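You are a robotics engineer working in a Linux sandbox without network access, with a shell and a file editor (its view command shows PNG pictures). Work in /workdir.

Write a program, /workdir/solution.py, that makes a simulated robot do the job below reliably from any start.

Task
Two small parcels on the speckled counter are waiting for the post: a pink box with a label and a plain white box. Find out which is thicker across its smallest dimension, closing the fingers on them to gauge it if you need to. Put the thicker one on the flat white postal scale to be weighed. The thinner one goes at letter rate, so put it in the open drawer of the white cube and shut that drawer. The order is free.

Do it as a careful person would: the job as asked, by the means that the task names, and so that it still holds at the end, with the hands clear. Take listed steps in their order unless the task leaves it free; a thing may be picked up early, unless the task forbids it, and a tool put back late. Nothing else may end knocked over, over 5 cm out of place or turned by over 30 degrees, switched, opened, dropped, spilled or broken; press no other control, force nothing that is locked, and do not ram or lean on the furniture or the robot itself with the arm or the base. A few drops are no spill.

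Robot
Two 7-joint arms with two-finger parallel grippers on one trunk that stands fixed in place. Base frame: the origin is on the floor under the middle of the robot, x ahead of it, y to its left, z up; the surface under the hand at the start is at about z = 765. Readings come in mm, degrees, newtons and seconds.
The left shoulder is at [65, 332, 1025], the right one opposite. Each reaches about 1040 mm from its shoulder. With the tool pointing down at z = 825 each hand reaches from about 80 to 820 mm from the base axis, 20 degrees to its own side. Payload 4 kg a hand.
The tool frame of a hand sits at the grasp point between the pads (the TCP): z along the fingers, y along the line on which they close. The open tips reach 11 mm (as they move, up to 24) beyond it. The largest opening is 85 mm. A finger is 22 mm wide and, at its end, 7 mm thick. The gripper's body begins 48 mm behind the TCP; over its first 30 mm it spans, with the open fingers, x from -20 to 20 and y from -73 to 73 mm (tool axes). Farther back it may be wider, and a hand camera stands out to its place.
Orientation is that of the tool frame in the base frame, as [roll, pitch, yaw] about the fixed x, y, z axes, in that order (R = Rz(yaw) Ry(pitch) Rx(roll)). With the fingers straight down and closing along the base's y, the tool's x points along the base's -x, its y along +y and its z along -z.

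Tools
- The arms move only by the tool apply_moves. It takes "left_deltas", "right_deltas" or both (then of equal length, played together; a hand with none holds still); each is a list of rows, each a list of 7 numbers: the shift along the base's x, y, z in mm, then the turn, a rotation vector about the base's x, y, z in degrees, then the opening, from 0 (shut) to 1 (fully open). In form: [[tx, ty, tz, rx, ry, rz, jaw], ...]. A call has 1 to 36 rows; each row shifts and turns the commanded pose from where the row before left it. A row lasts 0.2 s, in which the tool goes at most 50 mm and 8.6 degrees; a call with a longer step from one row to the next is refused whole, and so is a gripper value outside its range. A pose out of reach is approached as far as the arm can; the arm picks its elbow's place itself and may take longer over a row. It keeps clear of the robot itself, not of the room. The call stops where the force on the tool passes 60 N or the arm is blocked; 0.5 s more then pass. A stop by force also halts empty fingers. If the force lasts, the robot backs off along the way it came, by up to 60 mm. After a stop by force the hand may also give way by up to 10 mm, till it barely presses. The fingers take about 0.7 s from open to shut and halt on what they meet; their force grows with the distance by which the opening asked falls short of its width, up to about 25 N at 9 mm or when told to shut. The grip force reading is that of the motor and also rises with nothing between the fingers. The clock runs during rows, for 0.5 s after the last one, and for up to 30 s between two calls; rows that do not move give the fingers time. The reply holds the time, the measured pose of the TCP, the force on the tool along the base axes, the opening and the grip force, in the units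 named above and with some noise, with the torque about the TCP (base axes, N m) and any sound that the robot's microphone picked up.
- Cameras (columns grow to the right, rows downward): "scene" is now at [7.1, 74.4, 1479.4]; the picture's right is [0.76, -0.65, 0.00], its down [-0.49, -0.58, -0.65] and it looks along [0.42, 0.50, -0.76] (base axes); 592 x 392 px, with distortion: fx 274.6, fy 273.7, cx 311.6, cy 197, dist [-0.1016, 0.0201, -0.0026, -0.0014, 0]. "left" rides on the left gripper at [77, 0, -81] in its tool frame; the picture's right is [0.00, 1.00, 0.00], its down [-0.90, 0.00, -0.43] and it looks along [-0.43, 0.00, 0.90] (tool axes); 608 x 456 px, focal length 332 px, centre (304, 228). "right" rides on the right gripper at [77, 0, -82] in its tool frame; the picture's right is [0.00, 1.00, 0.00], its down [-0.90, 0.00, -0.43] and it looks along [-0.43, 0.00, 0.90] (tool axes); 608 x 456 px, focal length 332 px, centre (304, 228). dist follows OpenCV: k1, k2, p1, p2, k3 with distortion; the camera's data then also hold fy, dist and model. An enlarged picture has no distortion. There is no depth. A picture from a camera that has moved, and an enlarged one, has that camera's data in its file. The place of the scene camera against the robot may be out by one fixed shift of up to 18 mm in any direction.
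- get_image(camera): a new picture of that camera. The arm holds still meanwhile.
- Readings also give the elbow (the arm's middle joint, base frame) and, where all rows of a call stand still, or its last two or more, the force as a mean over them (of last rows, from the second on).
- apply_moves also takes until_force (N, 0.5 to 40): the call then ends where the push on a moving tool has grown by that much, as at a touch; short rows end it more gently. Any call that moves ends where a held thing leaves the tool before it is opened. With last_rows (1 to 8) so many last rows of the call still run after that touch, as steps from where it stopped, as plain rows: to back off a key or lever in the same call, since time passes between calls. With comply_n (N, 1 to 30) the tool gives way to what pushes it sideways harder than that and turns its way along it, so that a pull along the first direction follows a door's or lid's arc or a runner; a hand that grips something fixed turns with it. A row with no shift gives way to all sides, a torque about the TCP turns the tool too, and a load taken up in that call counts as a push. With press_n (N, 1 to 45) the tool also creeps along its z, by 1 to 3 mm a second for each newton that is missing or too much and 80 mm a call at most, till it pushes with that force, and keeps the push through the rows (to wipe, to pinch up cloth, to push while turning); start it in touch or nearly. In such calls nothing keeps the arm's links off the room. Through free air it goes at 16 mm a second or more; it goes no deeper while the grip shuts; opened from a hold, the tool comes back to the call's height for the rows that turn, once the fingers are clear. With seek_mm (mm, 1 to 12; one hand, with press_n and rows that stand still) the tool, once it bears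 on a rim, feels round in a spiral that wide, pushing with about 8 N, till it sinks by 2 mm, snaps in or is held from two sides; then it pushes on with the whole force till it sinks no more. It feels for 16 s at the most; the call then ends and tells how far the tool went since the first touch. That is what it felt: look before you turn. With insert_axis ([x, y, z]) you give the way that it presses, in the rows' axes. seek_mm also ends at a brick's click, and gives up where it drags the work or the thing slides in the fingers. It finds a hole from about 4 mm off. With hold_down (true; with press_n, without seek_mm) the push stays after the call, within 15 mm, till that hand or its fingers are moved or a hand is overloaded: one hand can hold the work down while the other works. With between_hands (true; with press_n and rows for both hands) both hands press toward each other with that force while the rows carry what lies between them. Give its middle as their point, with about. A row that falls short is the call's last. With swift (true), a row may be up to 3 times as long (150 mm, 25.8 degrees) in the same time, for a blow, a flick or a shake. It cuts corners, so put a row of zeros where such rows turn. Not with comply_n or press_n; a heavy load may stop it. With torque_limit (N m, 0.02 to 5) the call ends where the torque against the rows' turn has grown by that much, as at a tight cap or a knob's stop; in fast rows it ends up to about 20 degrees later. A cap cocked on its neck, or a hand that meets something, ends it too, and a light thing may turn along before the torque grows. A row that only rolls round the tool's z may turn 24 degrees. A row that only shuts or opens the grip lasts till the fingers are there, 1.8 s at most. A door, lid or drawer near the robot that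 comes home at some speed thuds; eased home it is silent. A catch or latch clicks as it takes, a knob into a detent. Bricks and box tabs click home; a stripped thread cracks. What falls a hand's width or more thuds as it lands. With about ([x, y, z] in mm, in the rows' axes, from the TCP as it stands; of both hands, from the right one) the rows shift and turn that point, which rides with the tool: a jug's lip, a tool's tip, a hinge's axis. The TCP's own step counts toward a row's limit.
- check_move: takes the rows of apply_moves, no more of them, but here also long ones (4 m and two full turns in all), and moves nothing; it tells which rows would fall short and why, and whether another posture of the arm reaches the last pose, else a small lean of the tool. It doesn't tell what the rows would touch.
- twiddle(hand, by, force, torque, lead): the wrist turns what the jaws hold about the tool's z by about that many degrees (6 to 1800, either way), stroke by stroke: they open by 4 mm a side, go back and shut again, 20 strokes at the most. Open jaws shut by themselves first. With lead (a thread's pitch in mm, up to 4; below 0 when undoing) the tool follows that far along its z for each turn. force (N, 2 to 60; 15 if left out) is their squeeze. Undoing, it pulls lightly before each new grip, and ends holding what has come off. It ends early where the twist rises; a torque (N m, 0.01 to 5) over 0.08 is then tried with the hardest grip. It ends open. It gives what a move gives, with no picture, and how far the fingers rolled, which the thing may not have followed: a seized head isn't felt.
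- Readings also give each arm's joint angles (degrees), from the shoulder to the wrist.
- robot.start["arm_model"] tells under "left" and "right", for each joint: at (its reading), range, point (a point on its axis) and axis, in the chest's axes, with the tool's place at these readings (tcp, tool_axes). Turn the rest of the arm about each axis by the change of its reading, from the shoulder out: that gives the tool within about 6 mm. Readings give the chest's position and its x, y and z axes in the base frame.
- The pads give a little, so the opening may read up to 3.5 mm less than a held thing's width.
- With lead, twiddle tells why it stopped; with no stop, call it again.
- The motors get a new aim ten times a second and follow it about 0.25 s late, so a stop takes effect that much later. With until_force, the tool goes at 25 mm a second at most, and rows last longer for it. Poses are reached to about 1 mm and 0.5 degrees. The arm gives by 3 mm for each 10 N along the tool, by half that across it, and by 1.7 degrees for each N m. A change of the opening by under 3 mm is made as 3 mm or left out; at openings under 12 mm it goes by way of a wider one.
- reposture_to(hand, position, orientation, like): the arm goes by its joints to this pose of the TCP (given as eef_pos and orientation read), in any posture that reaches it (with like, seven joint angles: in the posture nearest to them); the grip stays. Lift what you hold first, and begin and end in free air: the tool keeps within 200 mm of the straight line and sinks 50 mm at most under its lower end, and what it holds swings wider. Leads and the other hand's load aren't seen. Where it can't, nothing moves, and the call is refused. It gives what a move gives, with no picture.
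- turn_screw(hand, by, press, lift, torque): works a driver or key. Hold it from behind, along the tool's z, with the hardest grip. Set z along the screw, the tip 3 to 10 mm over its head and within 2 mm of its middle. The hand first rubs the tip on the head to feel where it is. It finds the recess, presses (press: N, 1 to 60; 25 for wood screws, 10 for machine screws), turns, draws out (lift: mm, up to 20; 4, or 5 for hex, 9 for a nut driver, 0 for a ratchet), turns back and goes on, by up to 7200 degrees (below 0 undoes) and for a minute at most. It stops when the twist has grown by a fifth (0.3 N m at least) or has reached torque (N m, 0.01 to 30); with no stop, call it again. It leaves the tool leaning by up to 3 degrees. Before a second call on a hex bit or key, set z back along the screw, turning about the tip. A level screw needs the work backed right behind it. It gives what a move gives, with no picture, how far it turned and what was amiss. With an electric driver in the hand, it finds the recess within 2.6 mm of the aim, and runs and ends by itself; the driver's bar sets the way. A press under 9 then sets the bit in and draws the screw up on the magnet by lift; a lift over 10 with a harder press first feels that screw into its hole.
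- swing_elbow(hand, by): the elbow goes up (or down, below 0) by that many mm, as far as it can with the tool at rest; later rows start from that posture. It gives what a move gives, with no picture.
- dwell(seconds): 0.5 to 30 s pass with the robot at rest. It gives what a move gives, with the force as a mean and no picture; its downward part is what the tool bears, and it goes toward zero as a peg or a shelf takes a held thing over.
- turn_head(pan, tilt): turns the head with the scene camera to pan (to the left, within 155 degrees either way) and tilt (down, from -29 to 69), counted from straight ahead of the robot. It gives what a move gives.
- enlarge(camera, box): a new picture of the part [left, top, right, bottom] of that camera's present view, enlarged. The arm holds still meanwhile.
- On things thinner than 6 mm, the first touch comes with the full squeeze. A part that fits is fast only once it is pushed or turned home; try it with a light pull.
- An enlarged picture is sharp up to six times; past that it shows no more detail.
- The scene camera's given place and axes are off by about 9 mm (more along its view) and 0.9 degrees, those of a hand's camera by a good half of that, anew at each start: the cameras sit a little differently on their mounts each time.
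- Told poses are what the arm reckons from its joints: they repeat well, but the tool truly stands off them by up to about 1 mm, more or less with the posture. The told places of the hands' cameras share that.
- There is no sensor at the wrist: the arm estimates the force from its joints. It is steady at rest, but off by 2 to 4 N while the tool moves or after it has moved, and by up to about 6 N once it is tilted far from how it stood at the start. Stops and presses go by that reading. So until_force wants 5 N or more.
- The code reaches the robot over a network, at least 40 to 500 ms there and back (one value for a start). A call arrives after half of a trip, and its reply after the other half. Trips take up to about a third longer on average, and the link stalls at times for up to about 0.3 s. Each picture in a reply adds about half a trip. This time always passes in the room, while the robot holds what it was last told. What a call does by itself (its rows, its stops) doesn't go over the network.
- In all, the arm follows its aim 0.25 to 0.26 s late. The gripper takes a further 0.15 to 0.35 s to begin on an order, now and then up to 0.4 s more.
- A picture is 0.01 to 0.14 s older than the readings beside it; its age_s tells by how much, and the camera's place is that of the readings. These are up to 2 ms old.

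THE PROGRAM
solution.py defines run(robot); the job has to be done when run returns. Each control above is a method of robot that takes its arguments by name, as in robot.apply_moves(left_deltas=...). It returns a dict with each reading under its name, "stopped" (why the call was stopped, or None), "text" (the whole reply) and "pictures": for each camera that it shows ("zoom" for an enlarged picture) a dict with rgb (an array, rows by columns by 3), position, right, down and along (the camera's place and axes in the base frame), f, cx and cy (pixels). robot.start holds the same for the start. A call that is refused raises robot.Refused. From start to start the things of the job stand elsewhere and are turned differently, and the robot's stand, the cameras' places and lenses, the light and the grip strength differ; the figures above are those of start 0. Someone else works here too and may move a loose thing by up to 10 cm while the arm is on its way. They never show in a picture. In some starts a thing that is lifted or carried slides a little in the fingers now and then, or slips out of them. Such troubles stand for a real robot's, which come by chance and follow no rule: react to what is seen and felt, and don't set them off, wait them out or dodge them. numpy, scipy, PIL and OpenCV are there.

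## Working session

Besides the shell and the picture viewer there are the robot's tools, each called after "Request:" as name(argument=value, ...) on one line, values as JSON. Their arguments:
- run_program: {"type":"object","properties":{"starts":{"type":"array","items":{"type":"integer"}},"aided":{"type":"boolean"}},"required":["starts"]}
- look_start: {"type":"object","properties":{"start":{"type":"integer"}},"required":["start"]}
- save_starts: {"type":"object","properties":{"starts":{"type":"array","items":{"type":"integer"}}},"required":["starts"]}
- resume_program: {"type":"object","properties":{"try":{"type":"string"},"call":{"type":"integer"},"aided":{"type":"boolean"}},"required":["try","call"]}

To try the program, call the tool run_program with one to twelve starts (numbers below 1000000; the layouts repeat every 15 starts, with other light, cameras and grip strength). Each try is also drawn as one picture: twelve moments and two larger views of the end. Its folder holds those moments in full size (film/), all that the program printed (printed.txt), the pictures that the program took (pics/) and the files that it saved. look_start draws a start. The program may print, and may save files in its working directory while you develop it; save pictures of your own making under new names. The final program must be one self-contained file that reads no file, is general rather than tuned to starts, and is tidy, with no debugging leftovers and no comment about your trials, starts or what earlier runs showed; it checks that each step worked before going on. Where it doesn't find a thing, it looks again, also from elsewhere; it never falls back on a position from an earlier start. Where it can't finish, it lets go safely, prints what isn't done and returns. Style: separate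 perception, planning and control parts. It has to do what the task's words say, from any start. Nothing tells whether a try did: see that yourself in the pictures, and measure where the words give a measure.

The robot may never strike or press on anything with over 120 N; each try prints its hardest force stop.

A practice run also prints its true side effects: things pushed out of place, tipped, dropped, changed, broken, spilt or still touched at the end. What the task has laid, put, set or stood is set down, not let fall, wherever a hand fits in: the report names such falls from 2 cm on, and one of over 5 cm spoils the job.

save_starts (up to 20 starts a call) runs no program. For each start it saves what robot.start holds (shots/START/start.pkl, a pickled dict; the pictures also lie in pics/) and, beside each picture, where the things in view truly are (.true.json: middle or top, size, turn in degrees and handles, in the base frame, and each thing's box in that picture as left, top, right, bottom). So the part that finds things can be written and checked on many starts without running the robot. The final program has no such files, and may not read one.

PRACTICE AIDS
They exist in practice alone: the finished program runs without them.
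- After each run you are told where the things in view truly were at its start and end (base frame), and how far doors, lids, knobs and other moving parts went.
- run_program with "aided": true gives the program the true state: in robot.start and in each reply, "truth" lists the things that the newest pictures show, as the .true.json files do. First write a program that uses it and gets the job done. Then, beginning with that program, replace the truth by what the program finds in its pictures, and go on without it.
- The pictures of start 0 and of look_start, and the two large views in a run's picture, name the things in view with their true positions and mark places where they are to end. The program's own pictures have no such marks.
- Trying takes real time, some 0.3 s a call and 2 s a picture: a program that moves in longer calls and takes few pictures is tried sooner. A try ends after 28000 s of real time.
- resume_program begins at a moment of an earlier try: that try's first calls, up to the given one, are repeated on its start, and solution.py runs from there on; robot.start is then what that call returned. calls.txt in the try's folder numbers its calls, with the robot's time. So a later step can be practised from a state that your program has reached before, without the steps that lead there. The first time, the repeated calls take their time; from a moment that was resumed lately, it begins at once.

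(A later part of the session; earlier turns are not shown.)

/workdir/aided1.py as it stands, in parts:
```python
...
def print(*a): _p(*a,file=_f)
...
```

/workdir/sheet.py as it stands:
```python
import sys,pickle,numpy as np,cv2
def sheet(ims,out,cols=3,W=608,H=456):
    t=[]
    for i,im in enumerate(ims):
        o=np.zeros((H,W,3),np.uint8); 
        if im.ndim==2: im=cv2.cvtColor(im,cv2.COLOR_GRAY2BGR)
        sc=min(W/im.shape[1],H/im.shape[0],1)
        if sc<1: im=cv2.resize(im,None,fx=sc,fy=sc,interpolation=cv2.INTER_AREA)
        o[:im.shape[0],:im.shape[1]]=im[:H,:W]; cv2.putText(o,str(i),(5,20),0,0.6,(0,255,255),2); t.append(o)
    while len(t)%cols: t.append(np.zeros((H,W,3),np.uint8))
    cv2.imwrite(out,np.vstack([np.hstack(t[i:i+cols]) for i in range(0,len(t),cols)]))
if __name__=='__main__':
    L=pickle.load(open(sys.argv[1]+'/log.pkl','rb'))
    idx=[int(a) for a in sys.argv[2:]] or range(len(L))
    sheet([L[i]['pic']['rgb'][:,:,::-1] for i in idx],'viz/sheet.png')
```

Request:
run_program(starts=[1,3,4,6,7,8,9,10,11,12,13,14], aided=true)

```text
start 1: the program ran to its end; ended at 195 s after 123 calls; force stops 0; side effects: none; picture: runs/007_start1/film.png
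truly, at the start (base frame, mm): tag pack middle [595.0, 74.0, 815.0], turned 93.0 degrees; postal scale pan top [660.0, 351.0, 783.0], turned 0.0 degrees; clip box middle [433.0, 465.0, 777.0], turned -63.0 degrees; white cube lower drawer compartment top [431.0, 822.0, 786.0], turned -90.0 degrees; white cube lower drawer middle [413.0, 822.0, 835.0], slid to 200.0 (shut 0.0, open 225.0); beaded wooden stand middle [630.0, 810.0, 1179.0], turned 0.0 degrees; white cube upper drawer middle [613.0, 822.0, 995.0], slid to 0.0 (shut 0.0, open 225.0); postal scale tare button middle [715.0, 247.0, 784.0], slid to -0.0 (shut 0.0, open 2.0); label printer middle [615.0, 835.0, 1276.0], turned -55.0 degrees; white backdrop board middle [440.0, -232.0, 767.0], turned 3.0 degrees; postal scale middle [660.0, 333.0, 774.0], turned 0.0 degrees
truly, at the end (base frame, mm): tag pack middle [661.0, 351.0, 833.0], turned 90.0 degrees; clip box middle [577.0, 798.0, 798.0], turned 0.0 degrees; white cube lower drawer middle [613.0, 822.0, 835.0], slid to 0.0 (shut 0.0, open 225.0); white cube upper drawer middle [613.0, 822.0, 995.0], slid to 0.0 (shut 0.0, open 225.0); scrunchie middle [180.0, 700.0, 738.0], turned 52.0 degrees; sewing machine start button middle [507.0, -710.0, 950.0], slid to -0.0 (shut 0.0, open 3.0); white backdrop board middle [440.0, -232.0, 767.0], turned 3.0 degrees; scrunchie middle [180.0, 800.0, 738.0], turned 1.0 degrees; beaded wooden stand middle [630.0, 810.0, 1179.0], turned 0.0 degrees; white cube middle [645.0, 822.0, 938.0], turned -90.0 degrees; scrunchie middle [95.0, 765.0, 740.0], turned 83.0 degrees; label printer middle [615.0, 835.0, 1276.0], turned -55.0 degrees; white desk upper corner drawer middle [363.0, 728.0, 618.0], slid to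 0.0 (shut 0.0, open 268.0)
truly, parts that move: white cube lower drawer slides from 0 (shut) to 225 (open) mm: 200 at the start, -0 to 200 on the way, 0 at the end; white cube upper drawer slides from 0 (shut) to 225 (open) mm: 0 at the start, 0 to 0 on the way, 0 at the end; postal scale tare button slides from 0 (shut) to 2 (open) mm: -0 at the start, -0 to -0 on the way, -0 at the end; white desk upper corner drawer slides from 0 (shut) to 268 (open) mm: 0 at the start, 0 to 0 on the way, 0 at the end; white desk lower corner drawer slides from 0 (shut) to 268 (open) mm: 0 at the start, 0 to 0 on the way, 0 at the end; sewing machine start button slides from 0 (shut) to 3 (open) mm: -0 at the start, -0 to -0 on the way, -0 at the end

start 3: the program ran to its end; ended at 145 s after 77 calls; force stops 0; side effects: none; picture: runs/007_start3/film.png
truly, at the start (base frame, mm): tag pack middle [439.0, 209.0, 815.0], turned -95.0 degrees; postal scale pan top [594.0, 448.0, 783.0], turned 0.0 degrees; clip box middle [405.0, 578.0, 777.0], turned -155.0 degrees; white cube lower drawer compartment top [431.0, 872.0, 786.0], turned -90.0 degrees; white cube lower drawer middle [413.0, 872.0, 835.0], slid to 200.0 (shut 0.0, open 225.0); white cube upper drawer middle [613.0, 872.0, 995.0], slid to 0.0 (shut 0.0, open 225.0); beaded wooden stand middle [630.0, 860.0, 1179.0], turned 0.0 degrees; white backdrop board middle [374.0, -135.0, 767.0], turned 3.0 degrees; postal scale middle [594.0, 430.0, 774.0], turned 0.0 degrees; white cube middle [645.0, 872.0, 938.0], turned -90.0 degrees; postal scale tare button middle [649.0, 344.0, 784.0], slid to -0.0 (shut 0.0, open 2.0)
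truly, at the end (base frame, mm): tag pack middle [594.0, 448.0, 833.0], turned -90.0 degrees; clip box middle [577.0, 846.0, 798.0], turned 0.0 degrees; white cube lower drawer middle [613.0, 872.0, 835.0], slid to 0.0 (shut 0.0, open 225.0); sewing machine reverse button middle [507.0, -660.0, 985.0], slid to -0.0 (shut 0.0, open 3.0); sewing machine start button middle [507.0, -660.0, 950.0], slid to -0.0 (shut 0.0, open 3.0); white cube upper drawer middle [613.0, 872.0, 995.0], slid to 0.0 (shut 0.0, open 225.0); scrunchie middle [180.0, 750.0, 738.0], turned 52.0 degrees; label printer print button middle [611.0, 790.0, 1272.0], slid to -0.0 (shut 0.0, open 3.0); postal scale middle [594.0, 430.0, 774.0], turned 0.0 degrees; scrunchie middle [180.0, 850.0, 738.0], turned 1.0 degrees; beaded wooden stand middle [630.0, 860.0, 1179.0], turned 0.0 degrees; white cube middle [645.0, 872.0, 938.0], turned -90.0 degrees; sewing machine needle bar middle [556.0, -675.0, 899.0], slid to 0.3 (shut 0.0, open 20.0); sewing machine bobbin door middle [442.0, -675.0, 806.0], turned to 0.0 degrees (shut 0.0, open 92.0); scrunchie middle [95.0, 815.0, 740.0], turned 83.0 degrees; sewing machine presser foot middle [571.0, -675.0, 877.0], slid to 0.1 (shut 0.0, open 12.0)
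truly, parts that move: white cube lower drawer slides from 0 (shut) to 225 (open) mm: 200 at the start, -0 to 200 on the way, 0 at the end; white cube upper drawer slides from 0 (shut) to 225 (open) mm: 0 at the start, 0 to 0 on the way, 0 at the end; postal scale tare button slides from 0 (shut) to 2 (open) mm: -0 at the start, -0 to -0 on the way, -0 at the end; white desk upper corner drawer slides from 0 (shut) to 268 (open) mm: 0 at the start, 0 to 0 on the way, 0 at the end; white desk lower corner drawer slides from 0 (shut) to 268 (open) mm: 0 at the start, 0 to 0 on the way, 0 at the end; label printer print button slides from 0 (shut) to 3 (open) mm: -0 at the start, -0 to -0 on the way, -0 at the end; sewing machine reverse button slides from 0 (shut) to 3 (open) mm: -0 at the start, -0 to -0 on the way, -0 at the end; sewing machine start button slides from 0 (shut) to 3 (open) mm: -0 at the start, -0 to -0 on the way, -0 at the end

start 4: the program ran to its end; ended at 127 s after 77 calls; force stops 0; side effects: none; picture: runs/007_start4/film.png
truly, at the start (base frame, mm): tag pack middle [423.0, 147.0, 815.0], turned -113.0 degrees; postal scale pan top [610.0, 348.0, 783.0], turned 0.0 degrees; clip box middle [384.0, 372.0, 777.0], turned -128.0 degrees; white cube lower drawer compartment top [431.0, 772.0, 786.0], turned -90.0 degrees; white cube lower drawer middle [413.0, 772.0, 835.0], slid to 200.0 (shut 0.0, open 225.0); white backdrop board middle [390.0, -235.0, 767.0], turned 3.0 degrees; scrunchie middle [180.0, 650.0, 738.0], turned 52.0 degrees; white cube upper drawer middle [613.0, 772.0, 995.0], slid to 0.0 (shut 0.0, open 225.0); beaded wooden stand middle [630.0, 760.0, 1179.0], turned 0.0 degrees; postal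 scale middle [610.0, 330.0, 774.0], turned 0.0 degrees; scrunchie middle [180.0, 750.0, 738.0], turned 1.0 degrees
truly, at the end (base frame, mm): tag pack middle [552.0, 343.0, 828.0], turned -85.0 degrees; clip box middle [577.0, 746.0, 798.0], turned 0.0 degrees; white cube lower drawer middle [613.0, 772.0, 835.0], slid to 0.0 (shut 0.0, open 225.0); white cube upper drawer middle [613.0, 772.0, 995.0], slid to 0.0 (shut 0.0, open 225.0); scrunchie middle [180.0, 650.0, 738.0], turned 52.0 degrees; white backdrop board middle [390.0, -235.0, 767.0], turned 3.0 degrees; scrunchie middle [180.0, 750.0, 738.0], turned 1.0 degrees; postal scale middle [614.0, 336.0, 774.0], turned -1.0 degrees; beaded wooden stand middle [630.0, 760.0, 1179.0], turned 0.0 degrees; white cube middle [645.0, 772.0, 938.0], turned -90.0 degrees; scrunchie middle [95.0, 715.0, 740.0], turned 83.0 degrees; white desk upper corner drawer middle [362.0, 678.0, 618.0], slid to 0.0 (shut 0.0, open 268.0)
truly, parts that move: white cube lower drawer slides from 0 (shut) to 225 (open) mm: 200 at the start, -0 to 200 on the way, 0 at the end; white cube upper drawer slides from 0 (shut) to 225 (open) mm: 0 at the start, 0 to 0 on the way, 0 at the end; postal scale tare button slides from 0 (shut) to 2 (open) mm: -0 at the start, -0 to -0 on the way, -0 at the end; white desk upper corner drawer slides from 0 (shut) to 268 (open) mm: 0 at the start, 0 to 0 on the way, 0 at the end; white desk lower corner drawer slides from 0 (shut) to 268 (open) mm: 0 at the start, 0 to 0 on the way, 0 at the end

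start 6: the program ran to its end; ended at 172 s after 111 calls; force stops 0; side effects: none; picture: runs/007_start6/film.png
truly, at the start (base frame, mm): tag pack middle [498.0, 194.0, 815.0], turned -103.0 degrees; postal scale pan top [660.0, 301.0, 783.0], turned 0.0 degrees; clip box middle [435.0, 329.0, 777.0], turned -77.0 degrees; white cube lower drawer compartment top [431.0, 772.0, 786.0], turned -90.0 degrees; white cube lower drawer middle [413.0, 772.0, 835.0], slid to 200.0 (shut 0.0, open 225.0); white backdrop board middle [440.0, -282.0, 767.0], turned 3.0 degrees
truly, at the end (base frame, mm): tag pack middle [659.0, 301.0, 833.0], turned -90.0 degrees; clip box middle [361.0, 540.0, 777.0], turned -180.0 degrees; white cube lower drawer middle [613.0, 772.0, 835.0], slid to 0.0 (shut 0.0, open 225.0); white cube upper drawer middle [613.0, 772.0, 995.0], slid to 0.0 (shut 0.0, open 225.0); scrunchie middle [180.0, 650.0, 738.0], turned 52.0 degrees; white backdrop board middle [440.0, -282.0, 767.0], turned 3.0 degrees; scrunchie middle [180.0, 750.0, 738.0], turned 1.0 degrees; beaded wooden stand middle [630.0, 760.0, 1179.0], turned 0.0 degrees; white cube middle [645.0, 772.0, 938.0], turned -90.0 degrees; scrunchie middle [95.0, 715.0, 740.0], turned 83.0 degrees; label printer middle [615.0, 785.0, 1276.0], turned -55.0 degrees; white desk upper corner drawer middle [362.0, 678.0, 618.0], slid to 0.0 (shut 0.0, open 268.0)
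truly, parts that move: white cube lower drawer slides from 0 (shut) to 225 (open) mm: 200 at the start, -0 to 200 on the way, 0 at the end; label printer print button slides from 0 (shut) to 3 (open) mm: -0 at the start, -0 to -0 on the way, -0 at the end; white cube upper drawer slides from 0 (shut) to 225 (open) mm: 0 at the start, 0 to 0 on the way, 0 at the end; postal scale tare button slides from 0 (shut) to 2 (open) mm: -0 at the start, -0 to -0 on the way, -0 at the end; white desk upper corner drawer slides from 0 (shut) to 268 (open) mm: 0 at the start, 0 to 0 on the way, 0 at the end; white desk lower corner drawer slides from 0 (shut) to 268 (open) mm: 0 at the start, 0 to 0 on the way, 0 at the end; white desk wide drawer slides from 0 (shut) to 268 (open) mm: 0 at the start, 0 to 0 on the way, 0 at the end

start 7: the program ran to its end; ended at 143 s after 77 calls; force stops 0; side effects: none; picture: runs/007_start7/film.png
truly, at the start (base frame, mm): tag pack middle [378.0, 268.0, 815.0], turned -95.0 degrees; postal scale pan top [610.0, 344.0, 783.0], turned 0.0 degrees; clip box middle [351.0, 383.0, 777.0], turned 92.0 degrees; white cube lower drawer compartment top [381.0, 822.0, 786.0], turned -90.0 degrees; white cube lower drawer middle [363.0, 822.0, 835.0], slid to 200.0 (shut 0.0, open 225.0); beaded wooden stand middle [580.0, 810.0, 1179.0], turned 0.0 degrees; white backdrop board middle [390.0, -239.0, 767.0], turned 3.0 degrees; white cube upper drawer middle [563.0, 822.0, 995.0], slid to 0.0 (shut 0.0, open 225.0); label printer middle [565.0, 835.0, 1276.0], turned -55.0 degrees; white cube middle [595.0, 822.0, 938.0], turned -90.0 degrees
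truly, at the end (base frame, mm): tag pack middle [610.0, 345.0, 833.0], turned -90.0 degrees; clip box middle [527.0, 798.0, 798.0], turned -180.0 degrees; white cube lower drawer middle [563.0, 822.0, 835.0], slid to 0.0 (shut 0.0, open 225.0); white cube upper drawer middle [563.0, 822.0, 995.0], slid to 0.0 (shut 0.0, open 225.0); scrunchie middle [130.0, 700.0, 738.0], turned 52.0 degrees; sewing machine start button middle [457.0, -710.0, 950.0], slid to -0.0 (shut 0.0, open 3.0); label printer print button middle [561.0, 740.0, 1272.0], slid to -0.0 (shut 0.0, open 3.0); white backdrop board middle [390.0, -239.0, 767.0], turned 3.0 degrees; scrunchie middle [130.0, 800.0, 738.0], turned 1.0 degrees; beaded wooden stand middle [580.0, 810.0, 1179.0], turned 0.0 degrees; white cube middle [595.0, 822.0, 938.0], turned -90.0 degrees; sewing machine needle bar middle [506.0, -725.0, 899.0], slid to 0.3 (shut 0.0, open 20.0); scrunchie middle [45.0, 765.0, 740.0], turned 83.0 degrees; label printer middle [565.0, 835.0, 1276.0], turned -55.0 degrees; sewing machine presser foot middle [521.0, -725.0, 877.0], slid to 0.1 (shut 0.0, open 12.0)
truly, parts that move: white cube lower drawer slides from 0 (shut) to 225 (open) mm: 200 at the start, -0 to 200 on the way, 0 at the end; white cube upper drawer slides from 0 (shut) to 225 (open) mm: 0 at the start, 0 to 0 on the way, 0 at the end; postal scale tare button slides from 0 (shut) to 2 (open) mm: -0 at the start, -0 to -0 on the way, -0 at the end; white desk upper corner drawer slides from 0 (shut) to 268 (open) mm: 0 at the start, 0 to 0 on the way, 0 at the end; white desk lower corner drawer slides from 0 (shut) to 268 (open) mm: 0 at the start, 0 to 0 on the way, 0 at the end; label printer print button slides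 from 0 (shut) to 3 (open) mm: -0 at the start, -0 to -0 on the way, -0 at the end; sewing machine start button slides from 0 (shut) to 3 (open) mm: -0 at the start, -0 to -0 on the way, -0 at the end; sewing machine needle bar slides from 0 (shut) to 20 (open) mm: 0.3 at the start, 0.3 to 0.3 on the way, 0.3 at the end

start 8: the program ran to its end; ended at 160 s after 103 calls; force stops 0; side effects: none; picture: runs/007_start8/film.png
truly, at the start (base frame, mm): tag pack middle [314.0, 97.0, 815.0], turned 58.0 degrees; postal scale pan top [610.0, 252.0, 783.0], turned 0.0 degrees; clip box middle [426.0, 436.0, 777.0], turned -50.0 degrees; white cube lower drawer middle [363.0, 872.0, 835.0], slid to 200.0 (shut 0.0, open 225.0); postal scale middle [610.0, 234.0, 774.0], turned 0.0 degrees; postal scale tare button middle [665.0, 148.0, 784.0], slid to -0.0 (shut 0.0, open 2.0); white cube upper drawer middle [563.0, 872.0, 995.0], slid to 0.0 (shut 0.0, open 225.0); beaded wooden stand middle [580.0, 860.0, 1179.0], turned 0.0 degrees
truly, at the end (base frame, mm): tag pack middle [610.0, 251.0, 833.0], turned 90.0 degrees; clip box middle [526.0, 847.0, 798.0], turned 0.0 degrees; white cube lower drawer middle [563.0, 872.0, 835.0], slid to 0.0 (shut 0.0, open 225.0); sewing machine reverse button middle [457.0, -660.0, 985.0], slid to -0.0 (shut 0.0, open 3.0); sewing machine start button middle [457.0, -660.0, 950.0], slid to -0.0 (shut 0.0, open 3.0); white cube upper drawer middle [563.0, 872.0, 995.0], slid to 0.0 (shut 0.0, open 225.0); scrunchie middle [130.0, 750.0, 738.0], turned 52.0 degrees; white backdrop board middle [390.0, -331.0, 767.0], turned 3.0 degrees; sewing machine needle bar middle [506.0, -675.0, 899.0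], slid to 0.3 (shut 0.0, open 20.0); scrunchie middle [130.0, 850.0, 738.0], turned 1.0 degrees; beaded wooden stand middle [580.0, 860.0, 1179.0], turned 0.0 degrees; sewing machine presser foot middle [521.0, -675.0, 877.0], slid to 0.1 (shut 0.0, open 12.0); white cube middle [595.0, 872.0, 938.0], turned -90.0 degrees; sewing machine bobbin door middle [392.0, -675.0, 806.0], turned to 0.0 degrees (shut 0.0, open 92.0); scrunchie middle [45.0, 815.0, 740.0], turned 83.0 degrees; leather bookmark middle [270.0, -670.0, 766.0], turned -90.0 degrees
truly, parts that move: white cube lower drawer slides from 0 (shut) to 225 (open) mm: 200 at the start, -0 to 200 on the way, 0 at the end; postal scale tare button slides from 0 (shut) to 2 (open) mm: -0 at the start, -0 to -0 on the way, -0 at the end; white cube upper drawer slides from 0 (shut) to 225 (open) mm: 0 at the start, 0 to 0 on the way, 0 at the end; white desk lower corner drawer slides from 0 (shut) to 268 (open) mm: 0 at the start, 0 to 0 on the way, 0 at the end; sewing machine reverse button slides from 0 (shut) to 3 (open) mm: -0 at the start, -0 to -0 on the way, -0 at the end; sewing machine start button slides from 0 (shut) to 3 (open) mm: -0 at the start, -0 to -0 on the way, -0 at the end; sewing machine needle bar slides from 0 (shut) to 20 (open) mm: 0.3 at the start, 0.3 to 0.3 on the way, 0.3 at the end; sewing machine presser foot slides from 0 (shut) to 12 (open) mm: 0.1 at the start, 0.1 to 0.1 on the way, 0.1 at the end

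start 9: the program ran to its end; ended at 135 s after 82 calls; force stops 0; side effects: none; picture: runs/007_start9/film.png
truly, at the start (base frame, mm): tag pack middle [412.0, 241.0, 815.0], turned 100.0 degrees; postal scale pan top [660.0, 384.0, 783.0], turned 0.0 degrees; clip box middle [414.0, 500.0, 777.0], turned -122.0 degrees; white cube lower drawer middle [413.0, 872.0, 835.0], slid to 200.0 (shut 0.0, open 225.0); white backdrop board middle [440.0, -199.0, 767.0], turned 3.0 degrees; label printer print button middle [611.0, 790.0, 1272.0], slid to -0.0 (shut 0.0, open 3.0)
truly, at the end (base frame, mm): tag pack middle [660.0, 383.0, 833.0], turned 90.0 degrees; clip box middle [577.0, 846.0, 798.0], turned 0.0 degrees; white cube lower drawer middle [613.0, 872.0, 835.0], slid to 0.0 (shut 0.0, open 225.0); sewing machine reverse button middle [507.0, -660.0, 985.0], slid to -0.0 (shut 0.0, open 3.0); sewing machine start button middle [507.0, -660.0, 950.0], slid to -0.0 (shut 0.0, open 3.0); white cube upper drawer middle [613.0, 872.0, 995.0], slid to 0.0 (shut 0.0, open 225.0); scrunchie middle [180.0, 750.0, 738.0], turned 52.0 degrees; label printer print button middle [611.0, 790.0, 1272.0], slid to -0.0 (shut 0.0, open 3.0); scrunchie middle [180.0, 850.0, 738.0], turned 1.0 degrees; beaded wooden stand middle [630.0, 860.0, 1179.0], turned 0.0 degrees; white cube middle [645.0, 872.0, 938.0], turned -90.0 degrees; sewing machine needle bar middle [556.0, -675.0, 899.0], slid to 0.3 (shut 0.0, open 20.0); white backdrop board middle [440.0, -199.0, 767.0], turned 3.0 degrees; sewing machine bobbin door middle [442.0, -675.0, 806.0], turned to 0.0 degrees (shut 0.0, open 92.0); scrunchie middle [95.0, 815.0, 740.0], turned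 83.0 degrees; sewing machine presser foot middle [571.0, -675.0, 877.0], slid to 0.1 (shut 0.0, open 12.0)
truly, parts that move: white cube lower drawer slides from 0 (shut) to 225 (open) mm: 200 at the start, -0 to 200 on the way, 0 at the end; label printer print button slides from 0 (shut) to 3 (open) mm: -0 at the start, -0 to -0 on the way, -0 at the end; postal scale tare button slides from 0 (shut) to 2 (open) mm: -0 at the start, -0 to -0 on the way, -0 at the end; white cube upper drawer slides from 0 (shut) to 225 (open) mm: 0 at the start, 0 to 0 on the way, 0 at the end; white desk upper corner drawer slides from 0 (shut) to 268 (open) mm: 0 at the start, 0 to 0 on the way, 0 at the end; white desk lower corner drawer slides from 0 (shut) to 268 (open) mm: 0 at the start, 0 to 0 on the way, 0 at the end; label printer lid turns from 0 (shut) to 80 (open) degrees: -0 at the start, -0 to -0 on the way, -0 at the end; sewing machine reverse button slides from 0 (shut) to 3 (open) mm: -0 at the start, -0 to -0 on the way, -0 at the end

start 10: the program ran to its end; ended at 208 s after 118 calls; force stops 0; side effects: none; picture: runs/007_start10/film.png
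truly, at the start (base frame, mm): tag pack middle [412.0, 332.0, 815.0], turned -167.0 degrees; postal scale pan top [610.0, 545.0, 783.0], turned 0.0 degrees; clip box middle [310.0, 400.0, 777.0], turned 70.0 degrees; white cube lower drawer compartment top [381.0, 822.0, 786.0], turned -90.0 degrees; white cube lower drawer middle [363.0, 822.0, 835.0], slid to 200.0 (shut 0.0, open 225.0); white backdrop board middle [390.0, -38.0, 767.0], turned 3.0 degrees; label printer print button middle [561.0, 740.0, 1272.0], slid to -0.0 (shut 0.0, open 3.0); beaded wooden stand middle [580.0, 810.0, 1179.0], turned 0.0 degrees; white cube upper drawer middle [563.0, 822.0, 995.0], slid to 0.0 (shut 0.0, open 225.0); label printer middle [565.0, 835.0, 1276.0], turned -55.0 degrees; postal scale middle [610.0, 527.0, 774.0], turned 0.0 degrees; label printer lid middle [564.0, 834.0, 1331.0], turned to -0.0 degrees (shut 0.0, open 80.0); postal scale tare button middle [665.0, 441.0, 784.0], slid to -0.0 (shut 0.0, open 2.0)
truly, at the end (base frame, mm): tag pack middle [611.0, 545.0, 833.0], turned -90.0 degrees; clip box middle [526.0, 797.0, 798.0], turned 180.0 degrees; white cube lower drawer middle [563.0, 822.0, 835.0], slid to 0.0 (shut 0.0, open 225.0); white cube upper drawer middle [563.0, 822.0, 995.0], slid to 0.0 (shut 0.0, open 225.0); scrunchie middle [130.0, 700.0, 738.0], turned 52.0 degrees; sewing machine start button middle [457.0, -710.0, 950.0], slid to -0.0 (shut 0.0, open 3.0); label printer print button middle [561.0, 740.0, 1272.0], slid to -0.0 (shut 0.0, open 3.0); postal scale middle [610.0, 527.0, 774.0], turned 0.0 degrees; scrunchie middle [130.0, 800.0, 738.0], turned 1.0 degrees; beaded wooden stand middle [580.0, 810.0, 1179.0], turned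 0.0 degrees; white cube middle [595.0, 822.0, 938.0], turned -90.0 degrees; sewing machine needle bar middle [506.0, -725.0, 899.0], slid to 0.3 (shut 0.0, open 20.0); scrunchie middle [45.0, 765.0, 740.0], turned 83.0 degrees; label printer middle [565.0, 835.0, 1276.0], turned -55.0 degrees; white desk upper corner drawer middle [312.0, 728.0, 618.0], slid to 0.0 (shut 0.0, open 268.0); sewing machine presser foot middle [521.0, -725.0, 877.0], slid to 0.1 (shut 0.0, open 12.0)
truly, parts that move: white cube lower drawer slides from 0 (shut) to 225 (open) mm: 200 at the start, -0 to 200 on the way, 0 at the end; label printer print button slides from 0 (shut) to 3 (open) mm: -0 at the start, -0 to -0 on the way, -0 at the end; white cube upper drawer slides from 0 (shut) to 225 (open) mm: 0 at the start, 0 to 0 on the way, 0 at the end; label printer lid turns from 0 (shut) to 80 (open) degrees: -0 at the start, -0 to -0 on the way, -0 at the end; postal scale tare button slides from 0 (shut) to 2 (open) mm: -0 at the start, -0 to -0 on the way, -0 at the end; white desk upper corner drawer slides from 0 (shut) to 268 (open) mm: 0 at the start, 0 to 0 on the way, 0 at the end; white desk lower corner drawer slides from 0 (shut) to 268 (open) mm: 0 at the start, 0 to 0 on the way, 0 at the end; sewing machine start button slides from 0 (shut) to 3 (open) mm: -0 at the start, -0 to -0 on the way, -0 at the end

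start 11: the program ran to its end; ended at 143 s after 77 calls; force stops 0; side effects: none; picture: runs/007_start11/film.png
truly, at the start (base frame, mm): tag pack middle [514.0, 99.0, 815.0], turned -101.0 degrees; postal scale pan top [662.0, 398.0, 783.0], turned 0.0 degrees; clip box middle [464.0, 512.0, 777.0], turned -137.0 degrees; white cube lower drawer compartment top [481.0, 822.0, 786.0], turned -90.0 degrees; white cube lower drawer middle [463.0, 822.0, 835.0], slid to 200.0 (shut 0.0, open 225.0); label printer print button middle [661.0, 740.0, 1272.0], slid to -0.0 (shut 0.0, open 3.0); beaded wooden stand middle [680.0, 810.0, 1179.0], turned 0.0 degrees; white cube upper drawer middle [663.0, 822.0, 995.0], slid to 0.0 (shut 0.0, open 225.0); scrunchie middle [230.0, 700.0, 738.0], turned 52.0 degrees; label printer middle [665.0, 835.0, 1276.0], turned -55.0 degrees; white backdrop board middle [442.0, -185.0, 767.0], turned 3.0 degrees
truly, at the end (base frame, mm): tag pack middle [662.0, 399.0, 833.0], turned -90.0 degrees; clip box middle [626.0, 796.0, 798.0], turned 0.0 degrees; white cube lower drawer middle [663.0, 822.0, 835.0], slid to 0.0 (shut 0.0, open 225.0); scrunchie middle [230.0, 700.0, 738.0], turned 52.0 degrees; white cube upper drawer middle [663.0, 822.0, 995.0], slid to 0.0 (shut 0.0, open 225.0); scrunchie middle [230.0, 800.0, 738.0], turned 1.0 degrees; postal scale middle [662.0, 380.0, 774.0], turned 0.0 degrees; beaded wooden stand middle [680.0, 810.0, 1179.0], turned 0.0 degrees; white cube middle [695.0, 822.0, 938.0], turned -90.0 degrees; white backdrop board middle [442.0, -185.0, 767.0], turned 3.0 degrees; scrunchie middle [145.0, 765.0, 740.0], turned 83.0 degrees; white desk upper corner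 drawer middle [413.0, 728.0, 618.0], slid to 0.0 (shut 0.0, open 268.0); label printer middle [665.0, 835.0, 1276.0], turned -55.0 degrees
truly, parts that move: white cube lower drawer slides from 0 (shut) to 225 (open) mm: 200 at the start, -0 to 200 on the way, 0 at the end; label printer print button slides from 0 (shut) to 3 (open) mm: -0 at the start, -0 to -0 on the way, -0 at the end; white cube upper drawer slides from 0 (shut) to 225 (open) mm: 0 at the start, 0 to 0 on the way, 0 at the end; postal scale tare button slides from 0 (shut) to 2 (open) mm: -0 at the start, -0 to -0 on the way, -0 at the end; white desk upper corner drawer slides from 0 (shut) to 268 (open) mm: 0 at the start, 0 to 0 on the way, 0 at the end; white desk lower corner drawer slides from 0 (shut) to 268 (open) mm: 0 at the start, 0 to 0 on the way, 0 at the end; label printer lid turns from 0 (shut) to 80 (open) degrees: -0 at the start, -0 to -0 on the way, -0 at the end

start 12: the program ran to its end; ended at 140 s after 77 calls; force stops 0; side effects: none; picture: runs/007_start12/film.png
truly, at the start (base frame, mm): tag pack middle [345.0, 62.0, 815.0], turned -144.0 degrees; postal scale pan top [660.0, 216.0, 783.0], turned 0.0 degrees; clip box middle [399.0, 384.0, 777.0], turned -123.0 degrees; white cube lower drawer compartment top [431.0, 822.0, 786.0], turned -90.0 degrees; white cube lower drawer middle [413.0, 822.0, 835.0], slid to 200.0 (shut 0.0, open 225.0); beaded wooden stand middle [630.0, 810.0, 1179.0], turned 0.0 degrees; postal scale middle [660.0, 198.0, 774.0], turned 0.0 degrees; white cube upper drawer middle [613.0, 822.0, 995.0], slid to 0.0 (shut 0.0, open 225.0); postal scale tare button middle [715.0, 112.0, 784.0], slid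 to -0.0 (shut 0.0, open 2.0)
truly, at the end (base frame, mm): tag pack middle [659.0, 216.0, 833.0], turned -90.0 degrees; white cube lower drawer middle [613.0, 822.0, 835.0], slid to 0.0 (shut 0.0, open 225.0); white cube upper drawer middle [613.0, 822.0, 995.0], slid to 0.0 (shut 0.0, open 225.0); scrunchie middle [180.0, 700.0, 738.0], turned 52.0 degrees; white backdrop board middle [440.0, -367.0, 767.0], turned 3.0 degrees; sewing machine start button middle [507.0, -710.0, 950.0], slid to -0.0 (shut 0.0, open 3.0); scrunchie middle [180.0, 800.0, 738.0], turned 1.0 degrees; beaded wooden stand middle [630.0, 810.0, 1179.0], turned 0.0 degrees; white cube middle [645.0, 822.0, 938.0], turned -90.0 degrees; scrunchie middle [95.0, 765.0, 740.0], turned 83.0 degrees; white desk upper corner drawer middle [363.0, 728.0, 618.0], slid to 0.0 (shut 0.0, open 268.0)
truly, parts that move: white cube lower drawer slides from 0 (shut) to 225 (open) mm: 200 at the start, -0 to 200 on the way, 0 at the end; white cube upper drawer slides from 0 (shut) to 225 (open) mm: 0 at the start, 0 to 0 on the way, 0 at the end; postal scale tare button slides from 0 (shut) to 2 (open) mm: -0 at the start, -0 to -0 on the way, -0 at the end; white desk upper corner drawer slides from 0 (shut) to 268 (open) mm: 0 at the start, 0 to 0 on the way, 0 at the end; white desk lower corner drawer slides from 0 (shut) to 268 (open) mm: 0 at the start, 0 to 0 on the way, 0 at the end; sewing machine start button slides from 0 (shut) to 3 (open) mm: -0 at the start, -0 to -0 on the way, -0 at the end

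start 13: the program ran to its end; ended at 141 s after 100 calls; force stops 0; side effects: none; picture: runs/007_start13/film.png
truly, at the start (base frame, mm): tag pack middle [507.0, 109.0, 815.0], turned -40.0 degrees; postal scale pan top [660.0, 327.0, 783.0], turned 0.0 degrees; clip box middle [443.0, 455.0, 777.0], turned 137.0 degrees; white cube lower drawer compartment top [431.0, 872.0, 786.0], turned -90.0 degrees; white cube lower drawer middle [413.0, 872.0, 835.0], slid to 200.0 (shut 0.0, open 225.0); white backdrop board middle [440.0, -256.0, 767.0], turned 3.0 degrees
truly, at the end (base frame, mm): tag pack middle [661.0, 326.0, 833.0], turned -90.0 degrees; clip box middle [577.0, 848.0, 798.0], turned 180.0 degrees; white cube lower drawer middle [613.0, 872.0, 835.0], slid to 0.0 (shut 0.0, open 225.0); sewing machine start button middle [507.0, -660.0, 950.0], slid to -0.0 (shut 0.0, open 3.0); white cube upper drawer middle [613.0, 872.0, 995.0], slid to 0.0 (shut 0.0, open 225.0); scrunchie middle [180.0, 750.0, 738.0], turned 52.0 degrees; white backdrop board middle [440.0, -256.0, 767.0], turned 3.0 degrees; scrunchie middle [180.0, 850.0, 738.0], turned 1.0 degrees; beaded wooden stand middle [630.0, 860.0, 1179.0], turned 0.0 degrees; white cube middle [645.0, 872.0, 938.0], turned -90.0 degrees; sewing machine needle bar middle [556.0, -675.0, 899.0], slid to 0.3 (shut 0.0, open 20.0); sewing machine bobbin door middle [442.0, -675.0, 806.0], turned to 0.0 degrees (shut 0.0, open 92.0); scrunchie middle [95.0, 815.0, 740.0], turned 83.0 degrees; sewing machine presser foot middle [571.0, -675.0, 877.0], slid to 0.1 (shut 0.0, open 12.0); white desk upper corner drawer middle [362.0, 778.0, 618.0], slid to 0.0 (shut 0.0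, open 268.0); leather bookmark middle [320.0, -670.0, 766.0], turned -90.0 degrees
truly, parts that move: white cube lower drawer slides from 0 (shut) to 225 (open) mm: 200 at the start, -0 to 200 on the way, 0 at the end; postal scale tare button slides from 0 (shut) to 2 (open) mm: -0 at the start, -0 to -0 on the way, -0 at the end; white cube upper drawer slides from 0 (shut) to 225 (open) mm: 0 at the start, 0 to 0 on the way, 0 at the end; white desk upper corner drawer slides from 0 (shut) to 268 (open) mm: 0 at the start, 0 to 0 on the way, 0 at the end; white desk lower corner drawer slides from 0 (shut) to 268 (open) mm: 0 at the start, 0 to 0 on the way, 0 at the end; sewing machine start button slides from 0 (shut) to 3 (open) mm: -0 at the start, -0 to -0 on the way, -0 at the end; sewing machine needle bar slides from 0 (shut) to 20 (open) mm: 0.3 at the start, 0.3 to 0.3 on the way, 0.3 at the end; sewing machine bobbin door turns from 0 (shut) to 92 (open) degrees: 0 at the start, 0 to 0 on the way, 0 at the end

start 14: the program ran to its end; ended at 132 s after 77 calls; force stops 0; side effects: none; picture: runs/007_start14/film.png
truly, at the start (base frame, mm): tag pack middle [441.0, 47.0, 815.0], turned 50.0 degrees; postal scale pan top [660.0, 209.0, 783.0], turned 0.0 degrees; clip box middle [394.0, 314.0, 777.0], turned -61.0 degrees; white cube lower drawer compartment top [431.0, 822.0, 786.0], turned -90.0 degrees; white cube lower drawer middle [413.0, 822.0, 835.0], slid to 200.0 (shut 0.0, open 225.0); beaded wooden stand middle [630.0, 810.0, 1179.0], turned 0.0 degrees; white cube upper drawer middle [613.0, 822.0, 995.0], slid to 0.0 (shut 0.0, open 225.0)
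truly, at the end (base frame, mm): tag pack middle [659.0, 208.0, 833.0], turned 90.0 degrees; clip box middle [577.0, 798.0, 798.0], turned 0.0 degrees; white cube lower drawer middle [613.0, 822.0, 835.0], slid to 0.0 (shut 0.0, open 225.0); scrunchie middle [180.0, 700.0, 738.0], turned 52.0 degrees; white cube upper drawer middle [613.0, 822.0, 995.0], slid to 0.0 (shut 0.0, open 225.0); white backdrop board middle [440.0, -374.0, 767.0], turned 3.0 degrees; sewing machine start button middle [507.0, -710.0, 950.0], slid to -0.0 (shut 0.0, open 3.0); scrunchie middle [180.0, 800.0, 738.0], turned 1.0 degrees; beaded wooden stand middle [630.0, 810.0, 1179.0], turned 0.0 degrees; white cube middle [645.0, 822.0, 938.0], turned -90.0 degrees; scrunchie middle [95.0, 765.0, 740.0], turned 83.0 degrees; white desk upper corner drawer middle [363.0, 728.0, 618.0], slid to 0.0 (shut 0.0, open 268.0)
truly, parts that move: white cube lower drawer slides from 0 (shut) to 225 (open) mm: 200 at the start, -0 to 200 on the way, 0 at the end; white cube upper drawer slides from 0 (shut) to 225 (open) mm: 0 at the start, 0 to 0 on the way, 0 at the end; postal scale tare button slides from 0 (shut) to 2 (open) mm: -0 at the start, -0 to -0 on the way, -0 at the end; white desk upper corner drawer slides from 0 (shut) to 268 (open) mm: 0 at the start, 0 to 0 on the way, 0 at the end; white desk lower corner drawer slides from 0 (shut) to 268 (open) mm: 0 at the start, 0 to 0 on the way, 0 at the end; sewing machine start button slides from 0 (shut) to 3 (open) mm: -0 at the start, -0 to -0 on the way, -0 at the end
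```

```bash
cd /workdir; for d in runs/007*; do echo $d; grep -h -E "MOVED|SLIPPED|heard|leant|reach|blocked" $d/out.txt | sed -E 's/\[ *-?[0-9]+( +-?[0-9]+){6}\] elb \[[^]]*\]//; s/stopped in row.*\{/{/' | cut -c1-170; done
```

```text
runs/007_start1
MOVED late [433. 465. 777.] {'name': 'clip box', 'centre': [369.0, 447.0, 778.0], 'size': [60.0, 90.0, 25.0], 'yaw': -64.0, 'tilt': 0, 'foot_top_z': [765.0, 790.0]}
MOVED [369. 447. 778.] {'name': 'clip box', 'centre': [356.0, 444.0, 777.0], 'size': [60.0, 90.0, 25.0], 'yaw': -64.0, 'tilt': 0, 'foot_top_z': [765.0, 790.0]}
carry 82.9 [363.0, 527.9, 980.6]  F [-0.5, -0.5, -0.8] w 55.4 0.0 {'heard': 'thud', 'stopped in row 10 (left hand)': 'the held thing left the tool; the commanded pose is 
SLIPPED [363.  527.9 980.6] {'name': 'clip box', 'centre': [364.0, 513.0, 777.0], 'size': [60.0, 90.0, 25.0], 'yaw': -14.0, 'tilt': 0, 'foot_top_z': [765.0, 790.0]}
carry 115.5 [361.8, 532.7, 983.8]  F [-0.6, -0.5, 0.1] w 55.1 0.1 {'heard': 'thud', 'stopped in row 28 (left hand)': 'the held thing left the tool; the commanded pose is 
SLIPPED [361.8 532.7 983.8] {'name': 'clip box', 'centre': [361.0, 533.0, 777.0], 'size': [60.0, 90.0, 25.0], 'yaw': -179.0, 'tilt': 0, 'foot_top_z': [765.0, 790.0]}
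runs/007_start10
SLIPPED [491.6 417.2 894.1] {'name': 'tag pack', 'centre': [454.0, 375.0, 815.0], 'size': [50.0, 90.0, 100.0], 'yaw': -150.0, 'tilt': 0, 'foot_top_z': [765.0, 865.0]}
SLIPPED [506.4 432.1 895.1] {'name': 'tag pack', 'centre': [479.0, 385.0, 815.0], 'size': [50.0, 90.0, 100.0], 'yaw': -145.0, 'tilt': 0, 'foot_top_z': [765.0, 865.0]}
MOVED late [310. 400. 777.] {'name': 'clip box', 'centre': [342.0, 494.0, 777.0], 'size': [60.0, 90.0, 25.0], 'yaw': 71.0, 'tilt': 0, 'foot_top_z': [765.0, 790.0]}
runs/007_start11
runs/007_start12
runs/007_start13
MOVED late [443. 455. 777.] {'name': 'clip box', 'centre': [470.0, 399.0, 777.0], 'size': [60.0, 90.0, 25.0], 'yaw': 137.0, 'tilt': 0, 'foot_top_z': [765.0, 790.0]}
SLIPPED [466.9 399.4 849.9] {'name': 'clip box', 'centre': [471.0, 400.0, 777.0], 'size': [60.0, 90.0, 25.0], 'yaw': 137.0, 'tilt': 0, 'foot_top_z': [765.0, 790.0]}
push 135.7 [447.2, 802.1, 884.8]  F [-1.8, 0.3, 0.5] w 0.0 25.4 {'heard': 'thud', 'stopped in row 18 (left hand)': "the force on the tool changed by as much as was asked;
runs/007_start14
push 124.6 [447.1, 752.3, 884.6]  F [0.3, 0.3, -0.8] w 0.0 22.2 {'heard': 'thud', 'stopped in row 17 (left hand)': "the force on the tool changed by as much as was asked;
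runs/007_start3
push 136.9 [446.8, 802.7, 884.4]  F [-2.1, 0.7, -1.4] w 0.0 31.7 {'heard': 'thud', 'stopped in row 17 (left hand)': "the force on the tool changed by as much as was asked
runs/007_start4
runs/007_start6
carry 79.0 [361.8, 576.4, 984.4]  F [1.7, 0.0, 1.6] w 56.4 0.0 {'heard': 'thud', 'stopped in row 6 (left hand)': 'the held thing left the tool; the commanded pose is now 
SLIPPED [361.8 576.4 984.4] {'name': 'clip box', 'centre': [364.0, 548.0, 777.0], 'size': [60.0, 90.0, 25.0], 'yaw': 0.0, 'tilt': 0, 'foot_top_z': [765.0, 790.0]}
carry 102.1 [364.0, 487.8, 936.2]  F [0.5, 1.0, -0.3] w 55.2 0.0 {'heard': 'thud', 'stopped in row 12 (left hand)': 'the held thing left the tool; the commanded pose is n
SLIPPED [364.  487.8 936.2] {'name': 'clip box', 'centre': [364.0, 489.0, 777.0], 'size': [60.0, 90.0, 25.0], 'yaw': 64.0, 'tilt': 0, 'foot_top_z': [765.0, 790.0]}
carry 130.8 [361.3, 567.3, 984.9]  F [3.2, 0.1, -0.3] w 56.4 0.1 {'heard': 'thud', 'stopped in row 5 (left hand)': 'the held thing left the tool; the commanded pose is no
SLIPPED [361.3 567.3 984.9] {'name': 'clip box', 'centre': [361.0, 540.0, 777.0], 'size': [60.0, 90.0, 25.0], 'yaw': -180.0, 'tilt': 0, 'foot_top_z': [765.0, 790.0]}
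runs/007_start7
runs/007_start8
MOVED late [426. 436. 777.] {'name': 'clip box', 'centre': [410.0, 495.0, 778.0], 'size': [60.0, 90.0, 25.0], 'yaw': -48.0, 'tilt': 0, 'foot_top_z': [765.0, 790.0]}
MOVED [410. 495. 778.] {'name': 'clip box', 'centre': [403.0, 523.0, 777.0], 'size': [60.0, 90.0, 25.0], 'yaw': -48.0, 'tilt': 0, 'foot_top_z': [765.0, 790.0]}
carry 80.9 [342.9, 523.1, 899.8]  F [-0.3, -1.8, -1.3] w 55.2 0.1 {'heard': 'thud', 'stopped in row 5 (left hand)': 'the held thing left the tool; the commanded pose is n
SLIPPED [342.9 523.1 899.8] {'name': 'clip box', 'centre': [343.0, 524.0, 777.0], 'size': [60.0, 90.0, 25.0], 'yaw': -48.0, 'tilt': 0, 'foot_top_z': [765.0, 790.0]}
runs/007_start9
MOVED late [414. 500. 777.] {'name': 'clip box', 'centre': [420.0, 550.0, 777.0], 'size': [60.0, 90.0, 25.0], 'yaw': -124.0, 'tilt': 0, 'foot_top_z': [765.0, 790.0]}
push 127.9 [447.1, 802.1, 885.1]  F [-2.3, -3.5, 0.1] w 0.0 24.7 {'heard': 'thud', 'stopped in row 18 (left hand)': "the force on the tool changed by as much as was asked
```

```bash
cd /workdir; grep -E "^(down|near|shut|lift|carry|set|open)" runs/007_start4/out.txt | head -8| sed -E 's/\[ *-?[0-9]+( +-?[0-9]+){6}\] elb \[[^]]*\]//' | cut -c1-130; python3 - <<'E'
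import pickle,glob,numpy as np
for d in sorted(glob.glob('runs/00[57]*')):
    L=pickle.load(open(d+'/log.pkl','rb')); o=[]
    for i,l in enumerate(L):
        if l['tag'] in('held','over scale','stage','over drawer'):
            n='tag pack' if l['state']['left_gripper_width']<53 else 'clip box'
            t=[t for t in l['truth'] if t['name']==n]
            if t: o.append(f"{l['tag'][:6]}{i}:{(np.array(t[0]['centre'])-l['state']['left_eef_pos']).round().astype(int).tolist()}t{t[0]['tilt']}".replace(' ',''))
    print(d[5:],*o)
E
python3 sheet.py runs/007_start4 10 11 12 13 16 17
```

```text
down 40.0 [422.9, 146.1, 849.9]  F [0.5, 1.6, -1.6] w 85.1 0.1  
near 41.4 [423.0, 146.0, 849.9]  F [1.0, 1.5, -0.6] w 53.1 0.0  
shut 43.0 [423.1, 146.1, 850.2]  F [2.3, -0.5, 0.7] w 49.2 13.2  
lift 44.9 [423.1, 146.2, 894.9]  F [-1.0, 2.7, -2.7] w 48.8 13.6  
carry 48.7 [609.1, 348.6, 894.1]  F [1.1, -0.8, -1.5] w 49.2 13.8  
set 53.7 [610.1, 348.0, 856.0]  F [1.2, 0.5, 1.5] w 49.2 14.2  
open 55.1 [609.2, 347.7, 854.7]  F [1.7, 1.4, 0.5] w 85.1 0.1  
down 64.4 [384.1, 371.6, 786.9]  F [0.5, 0.7, 0.0] w 85.1 0.1  
005_start0 held11:[1,0,-34]t0 overs12:[0,0,-40]t0 held20:[-1,0,-10]t0 stage21:[-1,-1,-9]t0 overd22:[0,-1,-10]t0
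005_start2 held11:[1,0,-34]t1 overs12:[1,1,-34]t1 held17:[0,-1,-10]t1 stage18:[0,0,-9]t1 overd19:[0,0,-10]t0
005_start5 held11:[1,0,-36]t0 held18:[0,0,-35]t0 overs19:[0,0,-34]t0 held24:[0,0,-11]t0 stage25:[1,-1,-10]t0 overd26:[0,0,-10]t0
007_start1 held11:[1,0,-34]t0 overs12:[0,0,-36]t0 held20:[1,0,-14]t1 held27:[0,1,-10]t0 held34:[0,-1,-9]t0 stage35:[0,1,-21]t1 overd36:[0,1,-22]t1
007_start10 held11:[0,0,-36]t0 held18:[1,-1,-35]t0 held25:[1,-1,-35]t0 overs26:[0,0,-38]t0 held33:[0,0,-10]t1 stage34:[0,0,-11]t1 overd35:[0,0,-10]t0
007_start11 held11:[1,0,-35]t0 overs12:[0,0,-40]t1 held17:[0,0,-9]t1 stage18:[0,0,-9]t0 overd19:[0,-1,-10]t1
007_start12 held11:[0,0,-34]t0 overs12:[-1,1,-34]t0 held17:[1,-1,-11]t0 stage18:[-1,2,-9]t0 overd19:[0,1,-10]t0
007_start13 held11:[0,0,-34]t0 overs12:[0,0,-35]t0 held19:[0,1,-71]t0 held26:[-1,0,-16]t1 stage27:[1,-1,-17]t1 overd28:[0,0,-17]t1
007_start14 held11:[0,0,-34]t0 overs12:[-1,0,-34]t0 held17:[0,0,-11]t1 stage18:[0,1,-11]t0 overd19:[0,0,-10]t0
007_start3 held11:[0,-1,-34]t0 overs12:[0,0,-34]t0 held17:[1,0,-10]t0 stage18:[1,-1,-21]t1 overd19:[0,-1,-21]t1
007_start4 held11:[0,0,-66]t1 overs12:[-48,-5,-48]t64 held17:[0,0,-10]t0 stage18:[0,0,-10]t0 overd19:[1,0,-15]t0
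007_start6 held11:[0,1,-35]t1 overs12:[-1,1,-34]t0 held17:[1,0,-11]t1 stage18:[0,1,-10]t0 held23:[0,0,-10]t0 held30:[0,0,-15]t1 stage31:[0,1,-15]t1
007_start7 held11:[0,0,-35]t0 overs12:[-1,0,-34]t0 held17:[0,0,-10]t1 stage18:[0,0,-10]t0 overd19:[-1,0,-11]t0
007_start8 held11:[0,0,-34]t1 overs12:[0,0,-33]t0 held20:[1,0,-15]t1 held27:[0,0,-10]t0 stage28:[-1,0,-10]t0 overd29:[0,0,-10]t0
007_start9 held11:[0,0,-34]t0 overs12:[1,0,-34]t0 held19:[0,-1,-10]t0 stage20:[0,0,-10]t0 overd21:[0,0,-10]t0
```

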